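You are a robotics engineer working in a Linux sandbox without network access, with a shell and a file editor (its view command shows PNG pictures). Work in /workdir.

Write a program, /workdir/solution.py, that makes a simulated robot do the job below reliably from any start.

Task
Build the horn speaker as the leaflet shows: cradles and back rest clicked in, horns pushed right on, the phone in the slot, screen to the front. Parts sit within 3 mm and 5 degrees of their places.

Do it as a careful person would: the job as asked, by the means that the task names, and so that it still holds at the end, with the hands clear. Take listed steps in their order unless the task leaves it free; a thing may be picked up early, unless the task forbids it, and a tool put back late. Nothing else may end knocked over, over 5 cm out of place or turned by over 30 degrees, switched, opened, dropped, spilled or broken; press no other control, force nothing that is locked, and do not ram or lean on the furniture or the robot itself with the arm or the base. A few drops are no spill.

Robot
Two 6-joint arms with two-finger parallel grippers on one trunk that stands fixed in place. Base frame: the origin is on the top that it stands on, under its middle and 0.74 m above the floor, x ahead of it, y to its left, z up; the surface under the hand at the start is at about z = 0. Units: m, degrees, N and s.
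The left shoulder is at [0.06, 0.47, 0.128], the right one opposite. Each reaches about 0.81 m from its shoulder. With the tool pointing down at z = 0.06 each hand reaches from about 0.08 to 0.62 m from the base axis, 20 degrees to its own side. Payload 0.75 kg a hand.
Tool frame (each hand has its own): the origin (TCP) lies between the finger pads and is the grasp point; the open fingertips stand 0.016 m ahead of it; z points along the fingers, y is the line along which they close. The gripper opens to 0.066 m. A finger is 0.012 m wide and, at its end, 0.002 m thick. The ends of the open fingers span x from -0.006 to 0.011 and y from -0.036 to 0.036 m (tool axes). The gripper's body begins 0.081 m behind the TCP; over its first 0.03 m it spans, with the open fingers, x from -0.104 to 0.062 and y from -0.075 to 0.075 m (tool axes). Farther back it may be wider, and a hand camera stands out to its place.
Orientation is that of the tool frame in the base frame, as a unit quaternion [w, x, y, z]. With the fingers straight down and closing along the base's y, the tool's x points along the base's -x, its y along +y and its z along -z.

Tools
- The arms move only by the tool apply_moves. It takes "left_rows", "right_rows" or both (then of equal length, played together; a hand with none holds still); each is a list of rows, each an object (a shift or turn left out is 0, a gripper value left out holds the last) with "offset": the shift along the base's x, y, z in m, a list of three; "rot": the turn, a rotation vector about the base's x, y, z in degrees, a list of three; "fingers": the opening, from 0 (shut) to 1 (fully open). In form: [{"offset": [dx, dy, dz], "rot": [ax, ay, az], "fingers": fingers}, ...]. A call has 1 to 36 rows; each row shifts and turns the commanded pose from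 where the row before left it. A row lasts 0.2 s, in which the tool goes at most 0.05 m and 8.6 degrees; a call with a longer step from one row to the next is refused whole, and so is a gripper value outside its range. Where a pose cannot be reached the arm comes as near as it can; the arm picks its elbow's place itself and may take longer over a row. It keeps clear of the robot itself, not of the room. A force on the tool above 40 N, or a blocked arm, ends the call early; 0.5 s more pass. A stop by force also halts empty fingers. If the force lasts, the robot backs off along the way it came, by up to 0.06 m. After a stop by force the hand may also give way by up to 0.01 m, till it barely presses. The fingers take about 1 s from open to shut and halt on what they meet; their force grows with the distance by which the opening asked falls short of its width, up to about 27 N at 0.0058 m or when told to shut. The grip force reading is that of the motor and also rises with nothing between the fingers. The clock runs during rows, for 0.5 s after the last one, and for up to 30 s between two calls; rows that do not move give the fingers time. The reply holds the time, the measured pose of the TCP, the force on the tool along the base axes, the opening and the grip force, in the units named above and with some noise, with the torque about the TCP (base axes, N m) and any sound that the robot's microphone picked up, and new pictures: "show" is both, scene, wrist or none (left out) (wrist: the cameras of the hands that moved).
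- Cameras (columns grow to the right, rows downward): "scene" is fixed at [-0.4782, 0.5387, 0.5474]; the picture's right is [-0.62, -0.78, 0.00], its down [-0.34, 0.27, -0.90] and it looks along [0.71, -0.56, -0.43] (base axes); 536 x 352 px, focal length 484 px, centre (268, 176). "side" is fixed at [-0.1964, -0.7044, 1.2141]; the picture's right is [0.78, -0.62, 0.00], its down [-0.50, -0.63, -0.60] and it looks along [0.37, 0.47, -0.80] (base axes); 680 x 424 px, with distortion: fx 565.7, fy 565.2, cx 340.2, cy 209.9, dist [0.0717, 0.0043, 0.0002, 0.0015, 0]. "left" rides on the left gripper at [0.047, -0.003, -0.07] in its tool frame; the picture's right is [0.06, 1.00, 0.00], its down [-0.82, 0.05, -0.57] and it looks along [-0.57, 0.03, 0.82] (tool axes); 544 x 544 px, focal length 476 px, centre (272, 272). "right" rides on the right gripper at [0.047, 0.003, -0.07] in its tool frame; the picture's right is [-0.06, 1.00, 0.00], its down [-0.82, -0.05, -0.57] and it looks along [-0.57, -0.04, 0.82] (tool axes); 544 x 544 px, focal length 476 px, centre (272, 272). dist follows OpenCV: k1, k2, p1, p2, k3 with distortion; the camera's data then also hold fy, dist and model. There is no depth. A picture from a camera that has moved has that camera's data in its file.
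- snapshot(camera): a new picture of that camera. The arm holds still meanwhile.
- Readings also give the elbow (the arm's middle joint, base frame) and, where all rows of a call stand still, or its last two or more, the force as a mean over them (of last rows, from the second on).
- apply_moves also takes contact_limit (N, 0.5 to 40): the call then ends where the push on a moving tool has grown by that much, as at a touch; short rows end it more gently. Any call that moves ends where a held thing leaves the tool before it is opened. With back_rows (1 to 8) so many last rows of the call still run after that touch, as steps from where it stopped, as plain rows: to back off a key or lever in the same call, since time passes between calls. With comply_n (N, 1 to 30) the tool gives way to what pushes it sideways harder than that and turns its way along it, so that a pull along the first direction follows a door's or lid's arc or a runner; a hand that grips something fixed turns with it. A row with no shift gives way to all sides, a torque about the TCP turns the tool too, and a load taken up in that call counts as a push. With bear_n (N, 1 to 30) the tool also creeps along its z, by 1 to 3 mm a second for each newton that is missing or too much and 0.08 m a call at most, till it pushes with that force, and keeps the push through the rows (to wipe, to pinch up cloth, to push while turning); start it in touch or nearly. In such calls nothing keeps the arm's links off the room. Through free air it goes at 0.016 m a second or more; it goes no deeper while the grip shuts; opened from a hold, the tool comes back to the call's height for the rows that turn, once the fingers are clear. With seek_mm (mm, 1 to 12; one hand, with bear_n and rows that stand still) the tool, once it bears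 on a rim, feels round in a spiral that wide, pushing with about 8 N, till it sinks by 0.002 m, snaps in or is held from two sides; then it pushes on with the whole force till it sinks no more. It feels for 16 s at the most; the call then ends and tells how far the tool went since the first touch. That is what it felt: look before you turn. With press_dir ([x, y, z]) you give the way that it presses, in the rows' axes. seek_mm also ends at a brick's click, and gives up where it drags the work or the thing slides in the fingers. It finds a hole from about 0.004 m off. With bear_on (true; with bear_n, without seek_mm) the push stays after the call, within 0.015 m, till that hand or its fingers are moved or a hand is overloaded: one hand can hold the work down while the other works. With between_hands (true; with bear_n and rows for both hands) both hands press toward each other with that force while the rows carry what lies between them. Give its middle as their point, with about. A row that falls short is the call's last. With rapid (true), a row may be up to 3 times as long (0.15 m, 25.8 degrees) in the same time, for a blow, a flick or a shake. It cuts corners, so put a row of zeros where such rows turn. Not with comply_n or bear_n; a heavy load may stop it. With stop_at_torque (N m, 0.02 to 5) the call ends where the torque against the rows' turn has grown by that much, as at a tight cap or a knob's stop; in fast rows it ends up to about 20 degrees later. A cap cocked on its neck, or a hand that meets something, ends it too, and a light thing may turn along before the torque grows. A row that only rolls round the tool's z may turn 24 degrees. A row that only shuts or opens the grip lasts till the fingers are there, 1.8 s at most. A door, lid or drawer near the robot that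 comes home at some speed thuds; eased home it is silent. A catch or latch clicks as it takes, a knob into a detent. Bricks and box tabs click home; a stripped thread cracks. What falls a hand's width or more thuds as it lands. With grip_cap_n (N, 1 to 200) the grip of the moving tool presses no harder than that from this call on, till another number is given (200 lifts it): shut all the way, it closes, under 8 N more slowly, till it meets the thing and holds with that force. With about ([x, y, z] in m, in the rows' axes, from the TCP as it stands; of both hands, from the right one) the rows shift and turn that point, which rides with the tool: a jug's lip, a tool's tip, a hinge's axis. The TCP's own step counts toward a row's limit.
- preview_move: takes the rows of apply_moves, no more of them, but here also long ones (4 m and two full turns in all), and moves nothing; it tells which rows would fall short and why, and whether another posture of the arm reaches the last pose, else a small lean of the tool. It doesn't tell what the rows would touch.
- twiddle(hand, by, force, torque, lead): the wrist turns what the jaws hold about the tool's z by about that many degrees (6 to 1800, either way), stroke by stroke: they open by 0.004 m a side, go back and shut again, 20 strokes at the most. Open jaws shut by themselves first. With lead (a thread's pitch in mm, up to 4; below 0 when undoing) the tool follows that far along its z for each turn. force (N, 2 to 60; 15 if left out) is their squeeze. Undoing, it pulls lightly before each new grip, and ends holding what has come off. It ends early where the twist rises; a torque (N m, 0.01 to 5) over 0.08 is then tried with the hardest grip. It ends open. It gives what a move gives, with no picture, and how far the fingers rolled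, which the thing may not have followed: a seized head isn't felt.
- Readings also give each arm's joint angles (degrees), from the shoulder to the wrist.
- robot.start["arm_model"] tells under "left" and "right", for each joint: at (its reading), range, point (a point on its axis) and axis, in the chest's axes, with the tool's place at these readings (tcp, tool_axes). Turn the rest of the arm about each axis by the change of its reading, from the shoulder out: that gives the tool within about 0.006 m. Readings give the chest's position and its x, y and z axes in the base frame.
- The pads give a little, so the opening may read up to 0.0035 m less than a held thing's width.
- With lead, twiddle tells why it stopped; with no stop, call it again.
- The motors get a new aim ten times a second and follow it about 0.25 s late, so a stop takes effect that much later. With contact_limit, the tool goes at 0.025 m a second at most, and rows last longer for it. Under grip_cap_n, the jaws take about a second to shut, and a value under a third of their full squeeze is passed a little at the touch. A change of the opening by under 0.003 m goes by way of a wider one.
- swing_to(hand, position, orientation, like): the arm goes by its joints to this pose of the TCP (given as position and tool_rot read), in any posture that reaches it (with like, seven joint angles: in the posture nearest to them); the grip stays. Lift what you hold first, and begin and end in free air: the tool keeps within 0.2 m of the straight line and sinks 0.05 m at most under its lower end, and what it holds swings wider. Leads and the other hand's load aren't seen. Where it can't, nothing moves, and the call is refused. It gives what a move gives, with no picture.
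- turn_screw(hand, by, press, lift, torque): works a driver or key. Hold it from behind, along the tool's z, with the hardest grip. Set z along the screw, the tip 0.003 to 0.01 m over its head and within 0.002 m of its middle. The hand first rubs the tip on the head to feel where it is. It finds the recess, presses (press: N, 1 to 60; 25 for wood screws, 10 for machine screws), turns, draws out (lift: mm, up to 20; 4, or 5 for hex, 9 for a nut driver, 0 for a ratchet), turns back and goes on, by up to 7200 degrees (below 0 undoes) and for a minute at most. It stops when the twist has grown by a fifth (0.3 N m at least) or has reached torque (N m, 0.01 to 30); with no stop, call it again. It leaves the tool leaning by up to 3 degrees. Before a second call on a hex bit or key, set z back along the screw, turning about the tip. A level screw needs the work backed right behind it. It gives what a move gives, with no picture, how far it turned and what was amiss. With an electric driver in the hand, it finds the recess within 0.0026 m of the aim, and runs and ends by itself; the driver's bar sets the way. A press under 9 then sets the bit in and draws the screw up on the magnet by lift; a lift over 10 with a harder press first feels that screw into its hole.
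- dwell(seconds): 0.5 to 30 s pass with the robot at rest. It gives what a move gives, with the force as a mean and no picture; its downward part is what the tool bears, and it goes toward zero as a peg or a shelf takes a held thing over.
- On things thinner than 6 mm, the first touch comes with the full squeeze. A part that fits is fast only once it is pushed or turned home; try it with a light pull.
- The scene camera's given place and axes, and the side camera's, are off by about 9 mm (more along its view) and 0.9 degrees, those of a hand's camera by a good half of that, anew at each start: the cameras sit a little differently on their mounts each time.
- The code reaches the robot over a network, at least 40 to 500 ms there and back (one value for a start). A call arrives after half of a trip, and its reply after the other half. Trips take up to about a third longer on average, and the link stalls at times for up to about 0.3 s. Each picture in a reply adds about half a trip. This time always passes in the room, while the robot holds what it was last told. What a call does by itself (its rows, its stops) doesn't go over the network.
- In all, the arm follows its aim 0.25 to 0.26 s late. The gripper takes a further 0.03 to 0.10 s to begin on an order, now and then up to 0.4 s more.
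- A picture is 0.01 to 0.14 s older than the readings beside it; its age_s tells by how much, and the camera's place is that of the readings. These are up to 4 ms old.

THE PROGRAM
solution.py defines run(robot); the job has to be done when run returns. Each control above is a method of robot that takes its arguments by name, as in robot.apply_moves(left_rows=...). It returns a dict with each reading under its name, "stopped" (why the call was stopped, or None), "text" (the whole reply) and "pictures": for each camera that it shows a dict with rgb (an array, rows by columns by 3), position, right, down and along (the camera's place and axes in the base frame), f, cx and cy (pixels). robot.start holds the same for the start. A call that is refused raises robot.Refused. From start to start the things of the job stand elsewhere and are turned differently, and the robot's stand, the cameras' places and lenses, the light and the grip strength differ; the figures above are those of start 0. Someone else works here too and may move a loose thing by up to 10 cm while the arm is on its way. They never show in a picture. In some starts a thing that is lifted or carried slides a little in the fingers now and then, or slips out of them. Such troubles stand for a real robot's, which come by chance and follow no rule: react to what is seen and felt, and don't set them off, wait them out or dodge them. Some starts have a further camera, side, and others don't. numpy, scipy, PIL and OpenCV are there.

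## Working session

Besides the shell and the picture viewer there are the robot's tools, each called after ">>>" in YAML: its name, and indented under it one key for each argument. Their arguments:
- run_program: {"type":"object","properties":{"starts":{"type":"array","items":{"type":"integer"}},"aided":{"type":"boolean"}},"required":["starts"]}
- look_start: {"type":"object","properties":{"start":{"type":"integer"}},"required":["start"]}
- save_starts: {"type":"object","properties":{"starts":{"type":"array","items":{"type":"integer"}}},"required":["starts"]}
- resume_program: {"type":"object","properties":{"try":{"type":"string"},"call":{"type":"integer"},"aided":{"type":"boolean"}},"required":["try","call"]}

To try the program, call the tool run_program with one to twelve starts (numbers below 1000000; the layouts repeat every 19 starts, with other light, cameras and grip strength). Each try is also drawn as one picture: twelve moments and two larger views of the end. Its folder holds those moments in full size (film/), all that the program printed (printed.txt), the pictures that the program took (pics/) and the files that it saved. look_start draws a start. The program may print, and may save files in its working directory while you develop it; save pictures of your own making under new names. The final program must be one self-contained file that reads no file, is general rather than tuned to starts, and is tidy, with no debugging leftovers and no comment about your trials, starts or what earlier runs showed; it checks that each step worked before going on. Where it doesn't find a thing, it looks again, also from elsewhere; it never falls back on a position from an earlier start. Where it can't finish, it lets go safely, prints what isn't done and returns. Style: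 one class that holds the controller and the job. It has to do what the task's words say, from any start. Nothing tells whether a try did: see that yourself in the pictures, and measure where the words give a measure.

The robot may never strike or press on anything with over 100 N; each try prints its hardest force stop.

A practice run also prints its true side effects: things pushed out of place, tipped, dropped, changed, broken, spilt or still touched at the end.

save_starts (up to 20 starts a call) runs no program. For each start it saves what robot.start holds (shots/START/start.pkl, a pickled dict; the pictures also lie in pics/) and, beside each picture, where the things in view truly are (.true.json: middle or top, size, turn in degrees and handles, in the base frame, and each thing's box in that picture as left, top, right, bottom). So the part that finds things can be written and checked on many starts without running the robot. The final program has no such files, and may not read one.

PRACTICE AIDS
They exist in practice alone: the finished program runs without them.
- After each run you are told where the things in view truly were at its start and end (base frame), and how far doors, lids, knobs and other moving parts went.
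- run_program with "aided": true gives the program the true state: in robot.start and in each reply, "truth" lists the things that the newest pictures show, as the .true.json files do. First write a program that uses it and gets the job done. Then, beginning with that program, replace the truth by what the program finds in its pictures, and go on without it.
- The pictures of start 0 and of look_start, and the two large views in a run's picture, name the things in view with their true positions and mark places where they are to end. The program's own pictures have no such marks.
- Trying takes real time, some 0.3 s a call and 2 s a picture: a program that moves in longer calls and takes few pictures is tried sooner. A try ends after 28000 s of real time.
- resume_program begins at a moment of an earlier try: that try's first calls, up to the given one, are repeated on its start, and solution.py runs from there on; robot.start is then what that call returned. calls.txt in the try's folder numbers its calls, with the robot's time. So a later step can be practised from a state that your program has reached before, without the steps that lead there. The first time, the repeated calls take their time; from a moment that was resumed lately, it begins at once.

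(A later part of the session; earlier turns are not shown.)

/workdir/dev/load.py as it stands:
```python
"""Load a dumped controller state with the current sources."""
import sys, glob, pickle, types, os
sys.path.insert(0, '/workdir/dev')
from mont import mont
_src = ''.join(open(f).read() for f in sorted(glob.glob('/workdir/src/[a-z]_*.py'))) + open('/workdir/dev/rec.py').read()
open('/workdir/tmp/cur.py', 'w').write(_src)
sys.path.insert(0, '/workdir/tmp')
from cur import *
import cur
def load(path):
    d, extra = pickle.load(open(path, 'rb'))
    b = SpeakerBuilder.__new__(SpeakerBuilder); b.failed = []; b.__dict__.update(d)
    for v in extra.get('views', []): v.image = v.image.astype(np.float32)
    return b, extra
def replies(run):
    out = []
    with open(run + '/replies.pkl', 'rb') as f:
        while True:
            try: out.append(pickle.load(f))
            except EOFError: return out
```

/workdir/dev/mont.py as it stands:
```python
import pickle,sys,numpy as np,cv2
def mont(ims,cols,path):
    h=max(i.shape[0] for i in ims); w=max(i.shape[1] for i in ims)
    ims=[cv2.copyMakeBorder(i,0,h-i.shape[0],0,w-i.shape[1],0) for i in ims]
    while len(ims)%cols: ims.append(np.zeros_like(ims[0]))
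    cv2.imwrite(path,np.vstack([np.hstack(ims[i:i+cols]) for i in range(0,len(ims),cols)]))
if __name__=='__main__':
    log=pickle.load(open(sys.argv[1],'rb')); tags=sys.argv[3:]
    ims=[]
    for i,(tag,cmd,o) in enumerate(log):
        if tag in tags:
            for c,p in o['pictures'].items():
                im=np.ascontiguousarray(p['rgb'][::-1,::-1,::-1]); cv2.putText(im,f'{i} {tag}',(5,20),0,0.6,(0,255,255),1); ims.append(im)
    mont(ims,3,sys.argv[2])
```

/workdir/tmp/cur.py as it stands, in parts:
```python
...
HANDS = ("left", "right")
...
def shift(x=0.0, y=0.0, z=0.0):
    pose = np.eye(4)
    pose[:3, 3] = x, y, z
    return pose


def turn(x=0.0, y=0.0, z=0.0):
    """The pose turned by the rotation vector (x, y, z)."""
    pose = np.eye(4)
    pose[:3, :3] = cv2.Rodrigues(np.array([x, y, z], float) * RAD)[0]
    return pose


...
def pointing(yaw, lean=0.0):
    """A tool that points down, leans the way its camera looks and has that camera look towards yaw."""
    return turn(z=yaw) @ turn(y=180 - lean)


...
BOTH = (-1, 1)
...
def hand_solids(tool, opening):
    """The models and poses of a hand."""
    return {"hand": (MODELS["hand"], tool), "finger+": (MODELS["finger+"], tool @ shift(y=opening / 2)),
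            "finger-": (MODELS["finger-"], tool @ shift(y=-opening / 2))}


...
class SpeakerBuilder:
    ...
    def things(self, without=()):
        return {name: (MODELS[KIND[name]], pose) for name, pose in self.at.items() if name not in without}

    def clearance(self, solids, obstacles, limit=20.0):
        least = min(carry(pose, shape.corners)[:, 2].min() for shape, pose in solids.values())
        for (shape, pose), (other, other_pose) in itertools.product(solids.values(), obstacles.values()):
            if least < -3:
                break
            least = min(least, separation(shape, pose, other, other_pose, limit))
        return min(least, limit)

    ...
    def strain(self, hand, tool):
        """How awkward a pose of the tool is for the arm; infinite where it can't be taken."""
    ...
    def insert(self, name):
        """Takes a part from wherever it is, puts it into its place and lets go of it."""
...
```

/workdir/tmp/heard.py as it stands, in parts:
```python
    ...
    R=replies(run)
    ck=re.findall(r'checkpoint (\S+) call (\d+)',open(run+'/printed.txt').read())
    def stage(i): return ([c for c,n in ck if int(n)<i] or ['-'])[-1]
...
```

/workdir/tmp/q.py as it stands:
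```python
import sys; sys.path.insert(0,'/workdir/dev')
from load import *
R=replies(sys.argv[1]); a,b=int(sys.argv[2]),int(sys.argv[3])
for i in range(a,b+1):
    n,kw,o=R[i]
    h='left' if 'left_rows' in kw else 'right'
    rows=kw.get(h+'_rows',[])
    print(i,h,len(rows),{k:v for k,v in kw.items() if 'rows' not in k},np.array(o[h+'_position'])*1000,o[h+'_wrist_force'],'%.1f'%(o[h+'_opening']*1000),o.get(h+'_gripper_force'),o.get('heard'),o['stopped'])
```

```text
      left cradle [-0.06  0.08  0.15 -0.08 -0.06 -0.27] 
      right cradle [ 0.02 -0.    0.16  0.05  0.02  0.26] 
      duct [ 0.18 -1.02  0.28 -0.02 -0.08  0.38] 
      left horn [ 0.06  1.14 -1.13 -2.52 -0.09 -0.25] 
      right horn [ 1.02 -1.05 -1.02  2.37 -0.09  0.26] 
      back rest [ 0.06  0.09  0.12  0.04 -0.18  0.08] 
      phone [-0.11 -1.92  0.29  0.   -0.05  0.84]
checkpoint 11_end call 398
   cpu 177 t 949
The horn speaker is built.

start 19: the program ran to its end; ended at 1012 s after 398 calls; force stops 3, the hardest at 46 N; side effects: none; picture: runs/033_start19/film.png
truly, at the start (base frame, m): grey sound duct middle [0.413, 0.357, 0.026], turned 117.0 degrees; orange horn middle [0.171, 0.33, 0.053], turned -90.0 degrees; orange horn middle [0.171, -0.22, 0.053], turned -90.0 degrees; teal phone middle [0.303, -0.01, 0.071], turned -90.0 degrees; notched cradle middle [0.283, -0.135, 0.04], turned -90.0 degrees; notched cradle middle [0.283, -0.19, 0.04], turned -90.0 degrees; padded back rest middle [0.293, 0.125, 0.073], turned -90.0 degrees; speaker parts board middle [0.215, 0.055, 0.022], turned -90.0 degrees; slotted speaker base middle [0.18, 0.055, 0.015], turned -90.0 degrees; speaker leaflet middle [0.475, -0.033, 0.133], turned -85.0 degrees
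truly, at the end (base frame, m): grey sound duct middle [0.179, 0.055, 0.069], turned 90.0 degrees; orange horn middle [0.179, 0.146, 0.068], turned -90.0 degrees; orange horn middle [0.18, -0.037, 0.068], turned 0.0 degrees; teal phone middle [0.179, 0.055, 0.112], turned -90.0 degrees; notched cradle middle [0.18, 0.098, 0.043], turned 90.0 degrees; notched cradle middle [0.18, 0.012, 0.043], turned -90.0 degrees; padded back rest middle [0.202, 0.055, 0.076], turned -90.0 degrees; slotted speaker base middle [0.18, 0.055, 0.015], turned -90.0 degrees; speaker parts board middle [0.215, 0.055, 0.022], turned -90.0 degrees; speaker leaflet middle [0.475, -0.033, 0.133], turned -85.0 degrees
19 -0.11] [-0.49 -0.22  3.37] 2
   shut [-0.96  0.12 -1.48] [ 0.11 -0.02  1.42] 2
   off 2
checkpoint 09_back_rest call 296
   cpu 143 t 731
   back rest left left cost 1.3 1.4 [ 0.  0. 95.] [ 0.  0. -1.] 64.0 [ 0.  0. 95.] [ 0.  0. -1.] 64.0
   pick 0.80 147 [-0.56 -0.11  0.38 -0.03  0.17 -0.07]
   present 0.71 447 [-0.81  3.16 -1.31 -1.81 -0.5   0.25] [0.84 0.89 0.98]
   above [-2.48 -1.83  1.97]
   touch [-3.35 -0.21 -2.9 ] [ 0.26 -0.46  0.98]
   push [-0.04 -0.2  -4.06] [ 0.08  1.16 -0.12] [ 6.61 -0.34 -0.48]
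   upright [ 0.3  -0.37 -0.14  0.65 -0.29 -0.11] [ 2.45 -2.25  3.17] 3
   result 0.80 [ 0.02 -0.14 -0.27  0.04  0.1  -0.03] t 807 clicks 3
checkpoint 10_phone call 329
   cpu 158 t 807
   phone right right cost 0.3 0.2 [ 0.  0. 98.] [ 0.    0.17 -0.98] 28.0 [ 0.  0. 98.] [ 0.    0.17 -0.98] 28.0
   pick 0.67 89 [ 1.05 -0.15 -1.26 -0.89 -0.33  0.09]
   present 0.66 502 [-0.18  0.43 -1.91 -0.26 -0.88  0.04] [0.95 0.87 0.96]
   above [ 0.23 -1.25 43.06 -0.18 -0.06  0.08]
   slide [-1.22 -0.41 39.32  0.32  0.23  0.34] [ 0.56  4.8  -0.5 ] False 3
   slide [ 0.51 -1.67 29.56 -0.26 -0.12 -0.09] [ 0.1 -0.2 -0.4] False 3
   slide [-0.27  0.18 22.53 -0.1   0.03 -0.08] [0.47 4.2  0.5 ] True 3
   slide [-0.77 -0.98 10.61  0.46 -0.12  0.56] [ 1.06  5.21 -0.7 ] False 3
   slide [-1.35 -1.47  0.42  0.07  0.15  0.42] [-0.2 -0.2  3.2] False 3
   glance [-2.2   0.12 -0.21  0.61  0.67  0.61]
   result 0.83 [-0.41 -0.72 -0.03 -0.1  -0.13  0.44] t 902 clicks 1
checkpoint 11_fast call 368
   cpu 172 t 902
   inspect 1 
      left cradle [-0.02 -0.08  0.12  0.09 -0.03 -0.13] 
      right cradle [-0.03 -0.01  0.11 -0.01 -0.07  0.01] 
      duct [-0.19 -0.6   0.08  0.03 -0.07  0.42] 
      left horn [-0.54  0.47 -0.95 -1.78 -0.04 -0.17] 
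      right horn [ 0.03 -0.99 -1.23  2.3  -0.13 -0.26] 
      back rest [ 0.08 -0.08 -0.44  0.03 -0.15  0.02] 
      phone [-0.6  -0.49  0.09  0.05 -0.03  0.39]
   click right duct 2 [ 0.26 -0.   -0.08] [-0.3   0.14  3.29] 3
   shut [-0.13  0.38 -1.69] [0.03 0.39 1.72] 3
   off 3
   inspect 3 
      left cradle [-0.01  0.06  0.16  0.11 -0.01 -0.12] 
      right cradle [-0.04 -0.    0.12  0.   -0.06 -0.01] 
      duct [-0.16 -0.46  0.17  0.03 -0.06  0.42] 
      left horn [-0.54  0.58 -0.89 -1.81 -0.03 -0.17] 
      right horn [ 0.04 -1.06 -1.19  2.34 -0.12 -0.27] 
      back rest [ 0.05 -0.06 -0.45  0.01 -0.15  0.03] 
      phone [-0.58 -0.35  0.19  0.04 -0.01  0.39]
checkpoint 12_end call 397
   cpu 188 t 1006
The horn speaker is built.

start 22: the program ran to its end; ended at 1017 s after 427 calls; force stops 0; side effects: none; picture: runs/033_start22/film.png
truly, at the start (base frame, m): grey sound duct middle [0.289, 0.252, 0.035], turned -106.0 degrees; orange horn middle [0.171, 0.33, 0.053], turned -90.0 degrees; orange horn middle [0.171, -0.22, 0.053], turned -90.0 degrees; teal phone middle [0.303, -0.01, 0.071], turned -90.0 degrees; notched cradle middle [0.283, -0.135, 0.04], turned -90.0 degrees; notched cradle middle [0.283, -0.19, 0.04], turned -90.0 degrees; padded back rest middle [0.293, 0.125, 0.073], turned -90.0 degrees; speaker leaflet middle [0.487, 0.025, 0.133], turned -78.0 degrees; speaker parts board middle [0.215, 0.055, 0.022], turned -90.0 degrees; slotted speaker base middle [0.18, 0.055, 0.015], turned -90.0 degrees
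truly, at the end (base frame, m): grey sound duct middle [0.181, 0.057, 0.069], turned -90.0 degrees; orange horn middle [0.181, 0.147, 0.068], turned 180.0 degrees; orange horn middle [0.18, -0.035, 0.068], turned 0.0 degrees; teal phone middle [0.181, 0.056, 0.112], turned -90.0 degrees; notched cradle middle [0.181, 0.099, 0.043], turned -90.0 degrees; notched cradle middle [0.181, 0.013, 0.043], turned -90.0 degrees; padded back rest middle [0.203, 0.056, 0.076], turned -90.0 degrees; slotted speaker base middle [0.181, 0.056, 0.015], turned -90.0 degrees; speaker parts board middle [0.215, 0.056, 0.022], turned -90.0 degrees
 41.26 -0.44 -0.14  0.12] [ 0.68 -2.11  3.  ] False 3
   slide [ 0.88  0.34 40.74 -0.68 -0.4   0.03] [ 0.99 -0.81  1.  ] True 2
   glance [-0.75  5.27 39.78  0.4   0.01 -0.12]
   feel [-1.14  1.19 28.27 -0.41  0.01 -0.17] [ 0.18 -0.69 -0.12] 1
   slide [-1.46  3.07  4.12  1.04  0.39 -0.1 ] [ 0.4 -0.4  0.2] False 1
   slide [-0.56  1.84 -0.43  0.31 -0.02 -0.16] [ 1.38 -2.71 -1.  ] False 2
   glance [ 0.55  1.51  0.41  0.23 -0.56 -0.07]
   result 0.65 [ 1.52  0.16  0.44  0.26 -0.46 -0.9 ] t 805 clicks 2
checkpoint 09_fast call 337
   cpu 150 t 805
   inspect 2 
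      left cradle [-0.08 -0.05  0.17  0.4  -0.04 -0.07] 
      right cradle [ 0.01 -0.02  0.2   0.07 -0.11  0.07] 
      duct [ 0.18  0.46  0.21 -0.06 -0.11 -0.24] 
      left horn [-0.07  1.84 -1.23 -2.42  0.02  0.44] 
      right horn [ 0.15 -2.25 -1.33  2.73 -0.03  0.12] 
      back rest [-0.03  0.01 -0.55 -0.05 -0.12 -0.04] 
      phone [ 0.8  -0.39  0.2   0.01 -0.05 -0.25]
   press [1.05 1.61] [0.75 1.05 1.19] [-0.04 -1.   -1.39] [ 0.91  1.19 -0.11] 2
   press [ 1.38 -0.32] [0.64 1.01 0.48] [-0.55  2.86  0.95] [-0.46 -3.42  0.38] 2
   press [-0.78 -0.13] [0.67 0.69 0.37] [-0.92  4.62  2.71] [-0.44 -3.98  1.58] 2
   press [-0.41 -0.43] [0.66 0.77 0.43] [ 1.44 -1.95 -0.36] [ 0.02 -2.13  0.69] 1
   press [-0.56 -0.64] [0.64 0.77 0.3 ] [ 1.11 -1.66 -0.56] [-0.32 -2.13  1.96] 1
   press [-0.04  0.63] [0.58 0.45 0.31] [-0.04 -0.37 -1.93] [ 0.69  3.09 -0.38] 1
   press [-0.19 -0.27] [0.6  1.06 0.36] [-0.09  0.1  -1.34] [-0.02 -1.57  4.68] 1
   inspect 1 
      left cradle [ 0.06 -0.23  0.09  0.11 -0.03 -0.13] 
      right cradle [ 0.01  0.02  0.11 -0.03 -0.08  0.23] 
      duct [ 0.18  0.61  0.17 -0.04 -0.09 -0.07] 
      left horn [ 0.21  0.43 -1.02 -2.03  0.03  0.14] 
      right horn [-0.16  0.16 -0.52  0.49 -0.08  0.48] 
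      back rest [-0.02  0.11 -0.79  0.04 -0.12 -0.11] 
      phone [ 0.75 -0.24  0.15  0.02 -0.03 -0.03]
   click left duct 2 [ 0.82 -0.18  0.03] [-0.5   0.06  3.59] 3
   shut [ 0.33  0.41 -0.57] [0.17 0.06 0.88] 3
   off 3
   inspect 3 
      left cradle [-0.04  0.04  0.09  0.01 -0.04 -0.1 ] 
      right cradle [-0.   -0.03  0.1   0.06 -0.05  0.34] 
      duct [ 0.18  0.51  0.17 -0.03 -0.09 -0.08] 
      left horn [ 0.19  0.62 -0.98 -1.9   0.02  0.13] 
      right horn [-0.2   0.02 -0.56  0.59 -0.04  0.45] 
      back rest [-0.03  0.07 -0.72  0.04 -0.16 -0.1 ] 
      phone [ 0.76 -0.35  0.15  0.01 -0.06 -0.04]
checkpoint 10_end call 426
   cpu 170 t 1011
The horn speaker is built.

start 25: the program ran to its end; ended at 1001 s after 389 calls; force stops 0; side effects: none; picture: runs/033_start25/film.png
truly, at the start (base frame, m): grey sound duct middle [0.249, 0.222, 0.035], turned -17.0 degrees; orange horn middle [0.171, 0.33, 0.053], turned -90.0 degrees; orange horn middle [0.171, -0.22, 0.053], turned -90.0 degrees; teal phone middle [0.303, -0.01, 0.071], turned -90.0 degrees; notched cradle middle [0.283, -0.135, 0.04], turned -90.0 degrees; notched cradle middle [0.283, -0.19, 0.04], turned -90.0 degrees; padded back rest middle [0.293, 0.125, 0.073], turned -90.0 degrees; speaker leaflet middle [0.481, 0.106, 0.133], turned -94.0 degrees; speaker parts board middle [0.215, 0.055, 0.022], turned -90.0 degrees; slotted speaker base middle [0.18, 0.055, 0.015], turned -90.0 degrees
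truly, at the end (base frame, m): grey sound duct middle [0.179, 0.056, 0.069], turned -90.0 degrees; orange horn middle [0.179, 0.145, 0.068], turned -180.0 degrees; orange horn middle [0.18, -0.036, 0.068], turned 0.0 degrees; teal phone middle [0.179, 0.055, 0.112], turned -90.0 degrees; notched cradle middle [0.18, 0.098, 0.043], turned 90.0 degrees; notched cradle middle [0.18, 0.012, 0.043], turned -90.0 degrees; padded back rest middle [0.202, 0.055, 0.076], turned -91.0 degrees; speaker leaflet middle [0.481, 0.106, 0.133], turned -94.0 degrees; slotted speaker base middle [0.18, 0.055, 0.015], turned -90.0 degrees; speaker parts board middle [0.215, 0.055, 0.022], turned -90.0 degrees
t 0.85 [-0.08  0.28 -0.65  0.09  0.35 -0.59] t 724 clicks 3
checkpoint 08_phone call 286
   cpu 139 t 724
   phone left left cost 0.1 0.1 [ 0.  0. 98.] [ 0. -0. -1.] 28.0 [ 0.  0. 98.] [ 0. -0. -1.] 28.0
   pick 0.82 70 [ 0.37  0.31 -0.11 -0.03 -0.03  0.27]
   present 0.82 566 [ 0.18  0.59 -0.73 -0.28  0.07 -0.25] [0.92 0.92 0.94]
   above [-0.86  0.27 43.76 -0.02  0.13  0.25]
   slide [-0.87  0.41 41.28 -0.66 -0.36 -0.19] [ 0.95 -3.41  3.7 ] False 3
   slide [-2.57  3.82 41.26 -0.1   0.22 -0.02] [-0.87  2.41 -1.8 ] True 3
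   glance [-3.    5.44 41.21  0.35  0.39 -0.01]
   feel [ 1.38  2.45 28.34 -0.04 -0.34 -0.08] [ 0.18 -0.82 -0.29] 2
   slide [-1.5   3.36  1.27  1.31  0.57  0.71] [ 0.49 -1.01  0.6 ] False 1
   slide [-0.66  1.09  0.1   0.35  0.24  0.43] [ 0.55 -3.91  0.9 ] False 1
   glance [ 0.37  1.81  0.1   0.82 -0.15  0.41]
   result 0.80 [-0.42  0.51  0.01 -0.38  0.15 -0.  ] t 819 clicks 2
checkpoint 09_fast call 321
   cpu 158 t 819
   inspect 2 
      left cradle [-0.27  0.2   0.04  0.01 -0.04  0.05] 
      right cradle [ 0.04 -0.07  0.    0.12 -0.01 -0.11] 
      duct [-0.59  0.94  0.1   0.01 -0.05  0.24] 
      left horn [-1.35  1.09 -1.19 -2.42 -0.    0.23] 
      right horn [-0.33 -2.02 -1.4   2.56  0.03 -0.05] 
      back rest [ 0.05  0.13 -0.57  0.04 -0.09 -0.57] 
      phone [-0.4   0.53  0.11  0.   -0.    0.12]
   press [0.67 1.81] [-0.36  0.55  0.3 ] [0.33 1.5  4.09] [-0.57 -2.97  0.39] 2
   press [-0.2   0.25] [-0.37  0.62  0.04] [-0.38  1.65 -0.3 ] [-0.7  -3.06  0.12] 1
   inspect 1 
      left cradle [-0.02 -0.08  0.06  0.16 -0.04  0.24] 
      right cradle [-0.08  0.21  0.08 -0.15 -0.07 -0.02] 
      duct [-0.16  0.92  0.16  0.04 -0.06  0.44] 
      left horn [-0.79 -0.06 -0.35 -0.09 -0.    0.08] 
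      right horn [ 0.48  0.42 -0.4   0.01 -0.02 -0.06] 
      back rest [ 0.08  0.09 -0.31  0.06 -0.17 -0.54] 
      phone [ 0.06  0.5   0.2  -0.   -0.05  0.33]
   click right duct 2 [-0.33  0.12  0.37] [-0.25  0.21  3.54] 3
   shut [-0.81  0.01 -1.95] [ 0.19 -0.76  1.23] 3
   off 3
   inspect 3 
      left cradle [-0.03  0.01  0.11  0.04 -0.03  0.37] 
      right cradle [-0.01 -0.02  0.08  0.09 -0.05  0.05] 
      duct [-0.13  1.04  0.2   0.03 -0.07  0.48] 
      left horn [-0.84  0.02 -0.35 -0.19 -0.01  0.2 ] 
      right horn [ 0.6   0.25 -0.33 -0.12 -0.02 -0.05] 
      back rest [ 0.07  0.12 -0.39 -0.   -0.18 -0.51] 
      phone [ 0.09  0.63  0.22 -0.01 -0.04  0.36]
checkpoint 10_end call 388
   cpu 176 t 994
The horn speaker is built.

start 27: the program ran to its end; ended at 1101 s after 414 calls; force stops 0; side effects: none; picture: runs/033_start27/film.png
truly, at the start (base frame, m): grey sound duct middle [0.261, 0.24, 0.035], turned -91.0 degrees; orange horn middle [0.171, 0.23, 0.053], turned -90.0 degrees; orange horn middle [0.171, -0.32, 0.053], turned -90.0 degrees; teal phone middle [0.303, -0.11, 0.071], turned -90.0 degrees; notched cradle middle [0.283, -0.235, 0.04], turned -90.0 degrees; notched cradle middle [0.283, -0.29, 0.04], turned -90.0 degrees; padded back rest middle [0.293, 0.025, 0.073], turned -90.0 degrees; speaker leaflet middle [0.48, -0.023, 0.133], turned -95.0 degrees; speaker parts board middle [0.215, -0.045, 0.022], turned -90.0 degrees; slotted speaker base middle [0.18, -0.045, 0.015], turned -90.0 degrees
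truly, at the end (base frame, m): grey sound duct middle [0.181, -0.045, 0.069], turned -90.0 degrees; orange horn middle [0.181, 0.045, 0.068], turned -180.0 degrees; orange horn middle [0.18, -0.137, 0.068], turned 0.0 degrees; teal phone middle [0.181, -0.046, 0.112], turned -90.0 degrees; notched cradle middle [0.18, -0.002, 0.043], turned -90.0 degrees; notched cradle middle [0.18, -0.088, 0.043], turned -90.0 degrees; padded back rest middle [0.202, -0.045, 0.076], turned -90.0 degrees; slotted speaker base middle [0.18, -0.045, 0.015], turned -90.0 degrees; speaker parts board middle [0.215, -0.045, 0.022], turned -90.0 degrees; speaker leaflet middle [0.48, -0.023, 0.133], turned -95.0 degrees
 0.03 -0.16]
   upright [ 0.08  0.11 -0.53 -0.34 -0.02 -0.19] [-1.56  2.12  3.62] 3
   result 0.76 [-0.    0.06 -0.65  0.13  0.24 -0.27] t 806 clicks 3
checkpoint 10_phone call 310
   cpu 149 t 806
   phone right right cost 0.2 0.1 [ 0.  0. 98.] [ 0.  0. -1.] 28.0 [ 0.  0. 98.] [ 0.  0. -1.] 28.0
   pick 0.89 57 [ 3.85  1.54 -1.53  0.51 -1.75 -0.09]
   present 0.82 602 [ 6.23  0.09 -1.3  -0.16  2.89  0.22] [0.96 0.89 0.93]
   above [-1.32  0.19 42.17 -0.25 -0.07  0.27]
   slide [-1.75 -1.27 41.23 -0.02  0.18  0.12] [-0.59 -2.3  -0.7 ] True 1
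   glance [-1.89 -1.94 41.18 -0.32  0.31  0.3 ]
   feel [ 0.2   0.11 26.71  0.18  0.01  0.15] [ 0.03  0.92 -0.15] 1
   slide [-0.31 -4.23  0.46 -1.38  0.38  0.02] [0.2 0.4 1.2] False 2
   glance [ 0.25 -3.5   0.04 -0.71  0.13 -0.06]
   result 0.82 [ 1.48 -3.04  0.2  -0.36 -0.52  0.24] t 900 clicks 2
checkpoint 11_fast call 342
   cpu 167 t 900
   inspect 2 
      left cradle [ 0.02  0.02  0.12 -0.15 -0.05  0.05] 
      right cradle [ 0.04 -0.2   0.29  0.32 -0.07  0.18] 
      duct [ 0.72 -1.32  0.16  0.04 -0.07  0.03] 
      left horn [-0.06  2.22 -1.24 -2.48  0.03  0.25] 
      right horn [ 0.81 -2.06 -1.22  2.33 -0.04  0.06] 
      back rest [ 0.07  0.05 -0.43 -0.02 -0.14 -0.2 ] 
      phone [ 0.74 -2.27  0.15  0.08 -0.04  0.05]
   press [1.38 1.67] [ 0.8  -1.44  1.2 ] [-0.31 -0.54 -0.23] [-0.56 -2.61 -0.07] 2
   press [-0.09 -0.09] [0.65 0.49 0.28] [-0.57  2.88  0.61] [-0.35 -1.85  0.04] 1
   inspect 2 
      left cradle [-0.    0.05  0.11  0.   -0.03  0.08] 
      right cradle [ 0.02  0.01  0.14 -0.16 -0.03  0.21] 
      duct [ 0.47  0.42  0.16  0.03 -0.09 -0.29] 
      left horn [ 0.8  -0.12 -0.32 -0.06 -0.02  0.12] 
      right horn [ 0.01 -0.19 -0.75  1.05 -0.13  0.15] 
      back rest [ 0.05  0.06 -0.7  -0.03 -0.07 -0.26] 
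      phone [ 0.54 -0.63  0.16  0.04 -0.05 -0.34]
   click left duct 2 [0.64 0.82 0.02] [-1.29 -1.41  4.21] 2
   click left duct 3.5 [ 0.74  0.81 -0.08] [-1.16 -1.19  3.98] 3
   shut [ 1.9   1.4  -2.78] [-0.5  -0.17  1.47] 3
   off 3
   inspect 3 
      left cradle [-0.01  0.05  0.15 -0.13 -0.01  0.05] 
      right cradle [ 0.05  0.02  0.15  0.1  -0.05  0.22] 
      duct [ 0.5   0.48  0.14  0.06 -0.07 -0.25] 
      left horn [ 0.74 -0.02 -0.36 -0.1   0.03  0.16] 
      right horn [ 0.09 -0.27 -0.77  1.02 -0.04  0.2 ] 
      back rest [ 0.05  0.09 -0.54 -0.01 -0.08 -0.25] 
      phone [ 0.53 -0.5   0.11  0.06 -0.01 -0.25]
checkpoint 12_end call 413
   cpu 187 t 1093
The horn speaker is built.
```

```bash
cd /workdir
grep -H -E "Trying again|Giving up|STOP|HEARD" runs/033_*/printed.txt | sed 's/runs\///; s/\/printed.txt//' | cut -c1-200; cut -c1-200 runs/033_start34/printed.txt | head -22; grep -n -B12 -A25 STOP runs/033_start19/printed.txt | cut -c1-200 | head -90
```

```text
033_start19:   STOP 146 stopped in row 5 (left hand): the force on the tool passed its limit at 46 N (the readings are from after the stop); the commanded pose is now the mea
033_start19:Trying again: it can't be made out how the left horn sits in the fingers.
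033_start19:   STOP 150 stopped in row 4 (left hand): the force on the tool passed its limit at 42 N (the readings are from after the stop); the commanded pose is now the mea
033_start19:   STOP 157 stopped in row 6 (left hand): the force on the tool passed its limit at 46 N (the readings are from after the stop); the commanded pose is now the mea
033_start19:Trying again: it can't be made out how the left horn sits in the fingers.
033_start24:Trying again: the right horn didn't go into its place.
033_start27:Trying again: the left horn isn't where it was.
033_start27:Trying again: the left horn didn't go into its place.
033_start31:   STOP 36 stopped in row 7 (right hand): the held thing left the tool; the commanded pose is now the measured one
033_start31:Trying again: the left cradle slipped out of the fingers.
033_start31:   STOP 124 stopped in row 14 (left hand): the held thing left the tool; the commanded pose is now the measured one
033_start31:   HEARD 124 thud
033_start31:Trying again: the duct slipped out of the fingers.
033_start31:Trying again: the back rest isn't where it was.
033_start34:Trying again: there is no room to press on the duct.
033_start34:Trying again: there is no room to press on the duct.
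033_start34:Giving up: there is no room to press on the duct.
   stock left cradle 0.84 [ 0.14  0.19 -0.23  0.15 -0.1  -0.16]
   stock right cradle 0.82 [-0.25  0.08 -0.07  0.2   0.18  0.15]
   stock left horn 0.72 [ 0.11  0.13 -0.02  0.18 -0.17  0.05]
   stock right horn 0.83 [ 0.14  0.03  0.08 -0.02 -0.18  0.11]
   stock back rest 0.07 [-0.14  0.38 -0.05 -0.02 -0.04 -0.53]
   stock phone 0.72 [-0.05 -0.26  0.09 -0.18 -0.02 -0.02]
   found duct [ 55.12 161.12  34.93] [ 0. -0.  1.] 0.84 4.02 4339
   found back rest [124.75  64.    32.69] [ 1.    0.03 -0.  ] 0.81 3.57 1587
checkpoint 01_left_cradle call 26
   cpu 59 t 70
   left cradle right right cost 0.5 0.4 [ 0.  0. 17.] [ 0.  0. -1.] 20.0 [ 0.  0. 17.] [ 0.  0. -1.] 26.0
   pick 0.75 83 [ 1.44 -0.36 -1.06 -0.22 -1.36  0.13]
   present 0.78 417 [ 2.02 -0.1  -1.22  0.2   1.58  0.34] [0.91 0.82 0.84]
   above [-4.55 -1.59  2.  ]
   touch [-2.99 -0.1  -3.41] [-0.27  0.04  1.02]
   push [ 0.43 -0.78 -4.28] [-0.93  0.62  1.13] [0.01 6.83 0.12]
   upright [ 0.46 -0.75 -0.43 -0.27  0.22  0.01] [-0.55  4.21  3.79] 1
   result 0.89 [ 0.02 -0.29 -0.24 -0.02 -0.28  0.01] t 177 clicks 0
checkpoint 02_right_cradle call 56
   cpu 69 t 177
   right cradle right right cost 0.3 0.4 [ 0.  0. 17.] [ 0.  0. -1.] 20.0 [ 0.  0. 17.] [ 0.  0. -1.] 26.0
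   pick 0.73 91 [ 0.94  0.01 -0.21 -0.39 -0.76 -0.28]
36-   present 0.81 1173 [ 0.03 -0.22 -0.97  0.32  0.08 -0.27] [0.86 0.84 0.95]
37-   above [ 0.89  1.51 32.98  0.2  -0.22 -0.05]
38-   slide [ 0.82  0.64 25.92  0.06 -0.26  0.06] [0.3 0.6 0. ] False 0
39-   slide [ 0.73  1.01 13.57 -0.08 -0.32  0.11] [-0.69 -1.51 -0.1 ] False 0
40-   slide [ 0.71  0.77  1.59 -0.01 -0.14 -0.04] [-0.69 -1.21  1.4 ] False 0
41-   slide [ 0.5   0.43  0.54 -0.02  0.02  0.05] [0.3 0.1 3.4] False 1
42-   glance [ 0.63  0.36  0.14 -0.01 -0.06  0.02]
43-   result 0.86 [ 0.76 -0.45  0.   -0.04 -0.08 -0.04] t 372 clicks 1
44-checkpoint 04_left_horn call 135
45-   cpu 88 t 372
46-   left horn left left cost 0.2 1.6 [26.  0.  0.] [ 0.  0. -1.] 66.0 [26.  0.  0.] [ 0.  0. -1.] 66.0
47-   pick 1.00 84 [ 0.25  0.27  0.26  0.14 -0.14  0.01]
48:   STOP 146 stopped in row 5 (left hand): the force on the tool passed its limit at 46 N (the readings are from after the stop); the commanded pose is now the mea
49-   present 0.31 98 [0. 0. 0. 0. 0. 0.] [0.93 0.95]
50-Trying again: it can't be made out how the left horn sits in the fingers.
51-checkpoint 05_left_horn call 149
52-   cpu 95 t 410
53-   left horn left left cost 0.0 4.2 [25.71  0.    0.01] [-0.  0. -1.] 0 [25.71  0.    0.01] [-0.  0. -1.] 66.0
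54:   STOP 150 stopped in row 4 (left hand): the force on the tool passed its limit at 42 N (the readings are from after the stop); the commanded pose is now the mea
55-   present 0.32 112 [0. 0. 0. 0. 0. 0.] [0.95 0.94]
56-   set down [-130.    215.     35.74] [-0.   -0.21  0.98] 4.3
57:   STOP 157 stopped in row 6 (left hand): the force on the tool passed its limit at 46 N (the readings are from after the stop); the commanded pose is now the mea
58-Trying again: it can't be made out how the left horn sits in the fingers.
59-checkpoint 06_left_horn call 162
60-   cpu 102 t 441
61-   hunt left horn [-128.41  210.39   44.82] [ 1.  0. -0.] 0.98 2.18 1648
62-   left horn left left cost 6.6 3.9 [26.  0.  0.] [-0.5   0.   -0.87] 66.0 [26.  0.  0.] [-0.5   0.   -0.87] 58.0
63-   pick 0.97 89 [ 0.92  0.03 -0.18  0.27 -0.37  0.46]
64-   present 0.99 74 [-0.21 -0.18  1.03  0.12 -1.2  -0.04] [0.74]
65-   before [ 0.81 43.56  0.14  0.51 -0.21 -0.03]
66-   before [-0.53 37.07 -0.66  0.43  0.04 -0.01]
67-   before [-0.39 35.76 -0.02  0.34 -0.05  0.03]
68-   on 27.75 [ 0.09 29.22  0.04  0.33  0.03  0.22] [ 0.3  -1.69 69.02] [-0.25  2.9   0.27] 0
69-   on 19.75 [ 0.38 20.19  0.57  0.17  0.01  0.24] [ 0.21 -1.59 68.87] [-0.47  3.11 -0.55] 0
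70-   on 9 [ 0.34 11.14  0.51  0.43 -0.19  0.4 ] [ 0.33 -3.24 68.8 ] [-0.32  3.27 -0.32] 0
71-   on 0.5 [ 0.52  2.66  0.72  0.53 -0.25  0.23] [ 0.31 -3.61 68.79] [-0.55  2.96 -0.43] 0
72-   result 0.93 [ 1.25  1.23 -1.18 -2.88 -0.06 -0.13] t 532 clicks 0
73-checkpoint 07_right_horn call 205
74-   cpu 121 t 532
75-   right horn right right cost 0.3 1.4 [26.  0.  0.] [ 0.  0. -1.] 66.0 [26.  0.  0.] [ 0.  0. -1.] 66.0
76-   pick 1.00 80 [-0.43  0.04  0.17  0.21 -0.19 -0.16]
77-   present 0.69 200 [ 0.2   0.02 -0.06  0.02 -0.11  0.12] [0.9 1. ]
78-   before [  0.32 -42.16  -1.89  -0.34   0.09  -0.08]
79-   before [ -0.08 -37.1   -1.31  -0.17   0.08  -0.08]
80-   before [  0.32 -35.69  -1.01  -0.17   0.08  -0.08]
81-   before [  0.39 -33.12   2.49   0.39  -0.18  -0.24]
82-   on 27.75 [ -0.21 -29.72  -0.03  -1.03   0.22  -0.22] [-0.11 -0.79 69.31] [-0.39 -3.44  0.22] 0
```

```bash
cd /workdir && python3 tmp/q.py runs/033_start19 136 162; ls runs/033_start19/m0[45]*; cat tmp/m.py
```

```text
136 right 23 {} [ 229.3 -358.   258.4] [1.0, 0.6, 1.2] 65.8 0.0 None None
137 left 21 {} [209.3 332.5 128.7] [1.8, -1.6, 0.8] 64.2 0.1 None None
138 left 1 {'show': 'wrist'} [209.6 333.  128.9] [1.2, -1.6, -0.2] 64.2 0.1 None None
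139 left 3 {} [209.5 333.4 129. ] [0.9, -1.6, 0.9] 64.2 0.0 None None
140 left 4 {} [209.5 332.1 103.4] [-0.4, -0.6, 1.4] 64.2 0.2 None None
141 left 1 {} [209.7 332.6 103.2] [0.7, -2.0, 0.4] 64.2 0.0 None None
142 left 5 {'contact_limit': 10} [208.3 333.1  67.3] [0.0, -0.5, 1.2] 64.2 0.0 None None
143 left 3 {} [208.3 333.7  66.5] [-1.2, -0.1, 7.5] 48.7 33.3 None None
144 left 10 {} [210.2 335.  132.8] [0.5, 0.0, -1.2] 48.7 32.5 None None
145 left 24 {} [191.7 166.6 116.8] [-0.5, 5.7, -1.1] 49.1 32.7 None None
146 left 5 {} [187.6 166.4 109.6] [-0.8, 0.6, -0.5] 49.1 31.8 None stopped in row 5 (left hand): the force on the tool passed its limit at 46 N (the readings are from after the stop); the commanded pose is now the measured one
147 right 15 {} [172.4 -31.5 158.3] [0.0, -0.4, 0.6] 65.8 0.0 None None
148 right 1 {'show': 'wrist'} [172.6 -29.9 158.2] [0.8, 1.0, 1.0] 65.8 0.1 None None
149 left 1 {'show': 'wrist'} [187.7 166.7 110.3] [-0.3, 1.5, -1.1] 48.7 32.1 None None
150 left 4 {} [187.9 166.8 108.4] [-0.4, 0.6, 2.5] 49.1 31.9 None stopped in row 4 (left hand): the force on the tool passed its limit at 42 N (the readings are from after the stop); the commanded pose is now the measured one
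151 right 1 {} [172.6 -30.2 164.3] [0.2, 1.2, 0.0] 65.8 0.0 None None
152 right 1 {'show': 'wrist'} [172.7 -30.1 164.7] [0.9, 0.8, -1.4] 65.8 0.1 None None
153 left 1 {'show': 'wrist'} [188.1 166.8 108.5] [-0.3, 1.0, -0.3] 49.1 31.5 None None
154 right 15 {} [ 230.2 -359.   255. ] [-0.5, 0.4, -1.2] 65.8 0.1 None None
155 left 10 {} [ 61.  234.4 111.5] [-0.2, -2.7, 0.3] 49.1 32.4 None None
156 left 1 {'show': 'wrist'} [ 60.6 234.9 110.9] [0.8, -2.2, -0.8] 49.1 31.4 None None
157 left 6 {} [ 63.  238.8  97. ] [-0.2, 1.0, -1.1] 49.3 32.5 None stopped in row 6 (left hand): the force on the tool passed its limit at 46 N (the readings are from after the stop); the commanded pose is now the measured one
158 left 6 {'contact_limit': 8} [ 62.9 237.7  96.9] [-0.8, -0.6, 3.6] 49.3 32.5 None stopped in row 3 (left hand): the force on the tool changed by as much as was asked; the commanded pose now lies on the row's line, as far along as the tool got
159 left 6 {'contact_limit': 8} [ 63.7 239.9  97.3] [0.5, 0.9, 1.3] 49.3 32.8 None stopped in row 2 (left hand): the force on the tool changed by as much as was asked; the commanded pose now lies on the row's line, as far along as the tool got
160 left 3 {} [ 64.1 240.1  97.5] [-0.4, 1.1, 1.1] 49.3 33.4 None None
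161 left 3 {} [ 65.3 240.5  97.4] [0.3, 0.9, -0.2] 65.8 0.1 None None
162 left 8 {} [ 61.8 229.6 150.5] [1.0, 1.1, -1.5] 65.8 0.1 None None
runs/033_start19/m04_left_horn_138_0.jpg
runs/033_start19/m04_left_horn_149_0.jpg
runs/033_start19/m04_left_horn_149_1.jpg
runs/033_start19/m05_left_horn_153_0.jpg
runs/033_start19/m05_left_horn_153_1.jpg
import sys,cv2; sys.path.insert(0,'/workdir/dev')
from mont import mont
size=int(sys.argv[1]); cols=int(sys.argv[2])
mont([cv2.resize(cv2.imread(f),(size,size),interpolation=cv2.INTER_AREA) for f in sys.argv[3:]],cols,'/workdir/tmp/v.png')
```

```bash
cd /workdir && python3 tmp/m.py 500 3 runs/033_start19/m04*
```

```text
(no output)
```

View /workdir/tmp/v.png

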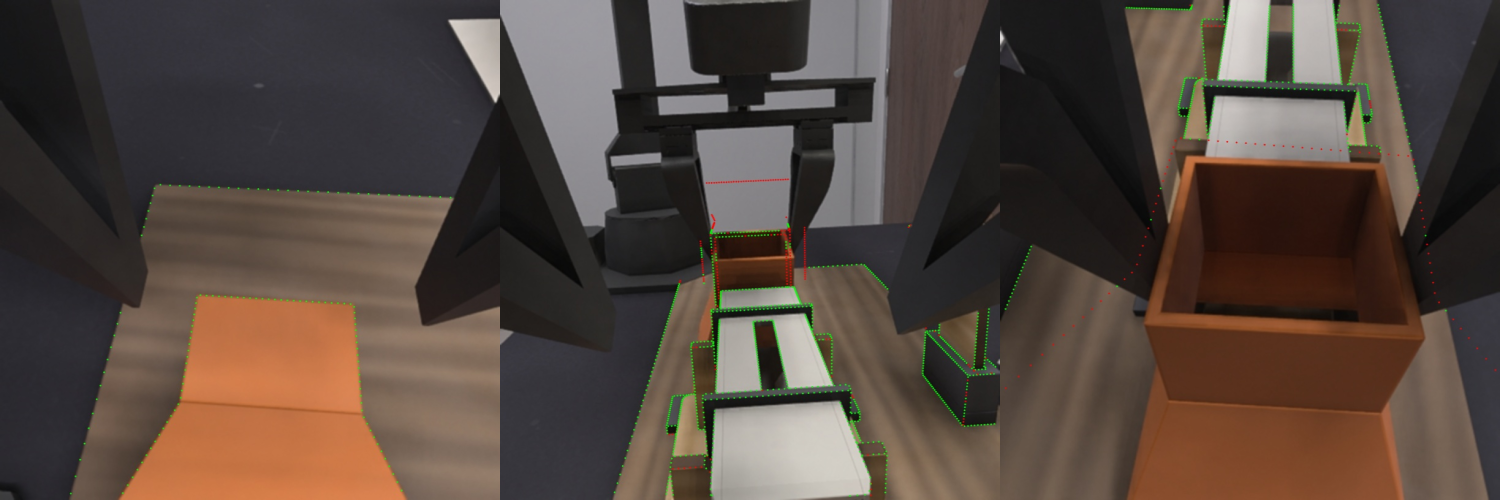

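```bash
cd /workdir && cat > tmp/c34.py <<'EOF'
import sys; sys.path.insert(0,'/workdir/dev')
from load import *
for run in ('033_start34/ck_07_fast','033_start23/ck_09_fast','033_start25/ck_09_fast'):
    b,_=load('runs/%s.pkl'%run); print(run,b.footing[:3,3])
    spot=shift(-18,0,91)
    for lean in (40,32):
      for heading in (0,20,-20,40,-40):
        out=[]
        for side in BOTH:
            tool=spot @ pointing(heading, lean) @ turn(z=90 * side) @ shift(-5.3, 6.5 * side, -16)
            cl={n:b.clearance(hand_solids(shift(z=8) @ tool, 10), {n:s}, 40) for n,s in b.things().items()}
            out.append('%s | strain %s'%(' '.join('%s %.0f'%(n,c) for n,c in cl.items() if c<25 and n!='duct'), np.array([b.strain(h,tool) for h in HANDS]).round(1)))
        print('  ',lean,heading,out)
EOF
python3 tmp/c34.py
```

```text
033_start34/ck_07_fast [-178.68  -10.76    0.  ]
   40 0 ['stand -4 | strain [5.1 2.7]', 'stand -4 | strain [2.6 4.5]']
   40 20 ['stand -4 right horn 24 | strain [3.7 2.6]', 'stand 6 right horn 22 | strain [2.7 inf]']
   40 -20 ['stand 12 left horn 23 | strain [inf 2.7]', 'stand 5 left horn 24 | strain [2.6 3.5]']
   40 40 ['stand 1 right horn 19 | strain [3.9 2.6]', 'right horn 20 | strain [3.5 inf]']
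   40 -40 ['left horn 21 | strain [6.3 4.1]', 'stand -5 left horn 20 | strain [2.6 4. ]']
   32 0 ['stand 10 | strain [5.5 1.7]', 'stand 10 | strain [1.7 4.7]']
   32 20 ['stand 9 | strain [3.1 1.6]', 'stand 17 | strain [1.8 inf]']
   32 -20 ['stand 19 left horn 25 | strain [inf 1.8]', 'stand 19 | strain [1.7 2.7]']
   32 40 ['stand 16 right horn 22 | strain [2.5 1.7]', 'right horn 24 | strain [2.  3.3]']
   32 -40 ['left horn 24 | strain [2.9 2.1]', 'stand 11 left horn 23 | strain [1.8 2.4]']
033_start23/ck_09_fast [-178.59   47.5     0.  ]
   40 0 ['stand -3 back rest 14 phone 4 | strain [6.  2.7]', 'stand 5 back rest 15 phone 5 | strain [2.6 4.6]']
   40 20 ['stand 6 back rest 12 phone 3 | strain [4.5 2.6]', 'right horn 23 back rest 13 phone 4 | strain [3.4 inf]']
   40 -20 ['stand 0 left horn 23 back rest 13 phone 3 | strain [inf 2.7]', 'stand 1 back rest 12 phone 4 | strain [2.6 3.5]']
   40 40 ['stand -3 right horn 20 back rest 12 phone 4 | strain [inf 2.6]', 'right horn 21 back rest 11 phone 4 | strain [inf inf]']
   40 -40 ['stand 21 left horn 20 back rest 12 phone 4 | strain [5.4 2.9]', 'stand 11 left horn 20 back rest 11 phone 4 | strain [2.6 3.3]']
   32 0 ['stand 17 back rest 13 phone 3 | strain [inf 1.7]', 'stand 20 back rest 13 phone 3 | strain [1.7 5. ]']
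   32 20 ['stand 21 back rest 11 phone 2 | strain [3.6 1.7]', 'back rest 12 phone 3 | strain [1.9 inf]']
   32 -20 ['stand 15 back rest 12 phone 2 | strain [inf 1.8]', 'stand 15 back rest 10 phone 3 | strain [1.7 2.8]']
   32 40 ['stand 7 right horn 23 back rest 9 phone -1 | strain [inf 1.8]', 'right horn 23 back rest 10 phone 0 | strain [inf  3.]']
   32 -40 ['left horn 24 back rest 10 phone 0 | strain [2.7 1.8]', 'stand 20 left horn 23 back rest 10 phone -1 | strain [1.8 2.3]']
033_start25/ck_09_fast [-179.7   -51.79    0.  ]
   40 0 ['stand 7 back rest 14 phone 3 | strain [4.  2.6]', 'stand -0 back rest 14 phone 3 | strain [2.7 inf]']
   40 20 ['stand 3 back rest 12 phone 2 | strain [3.3 2.6]', 'stand 3 right horn 23 back rest 13 phone 2 | strain [2.7 inf]']
   40 -20 ['left horn 23 back rest 13 phone 2 | strain [6.1 4. ]', 'stand 6 left horn 25 back rest 11 phone 3 | strain [2.6 5.7]']
   40 40 ['stand 13 right horn 20 back rest 11 phone 2 | strain [3.3 2.7]', 'stand 22 right horn 22 back rest 11 phone 3 | strain [2.8 4.6]']
   40 -40 ['left horn 21 back rest 12 phone 2 | strain [inf inf]', 'stand -0 left horn 20 back rest 11 phone 3 | strain [2.6 inf]']
   32 0 ['stand 21 back rest 13 phone 2 | strain [4.2 1.6]', 'stand 20 back rest 13 phone 2 | strain [1.7 inf]']
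   32 20 ['stand 17 back rest 11 phone 1 | strain [2.5 1.7]', 'stand 17 back rest 11 phone 1 | strain [1.8 4.9]']
   32 -20 ['back rest 12 phone 1 | strain [inf 2.3]', 'stand 22 back rest 10 phone 2 | strain [1.6 4.6]']
   32 40 ['stand 19 right horn 23 back rest 9 phone -1 | strain [2.3 1.8]', 'right horn 24 back rest 10 phone -0 | strain [1.8 2.4]']
   32 -40 ['left horn 23 back rest 10 phone -0 | strain [3.5 inf]', 'stand 10 left horn 23 back rest 9 phone -1 | strain [1.7 inf]']
```

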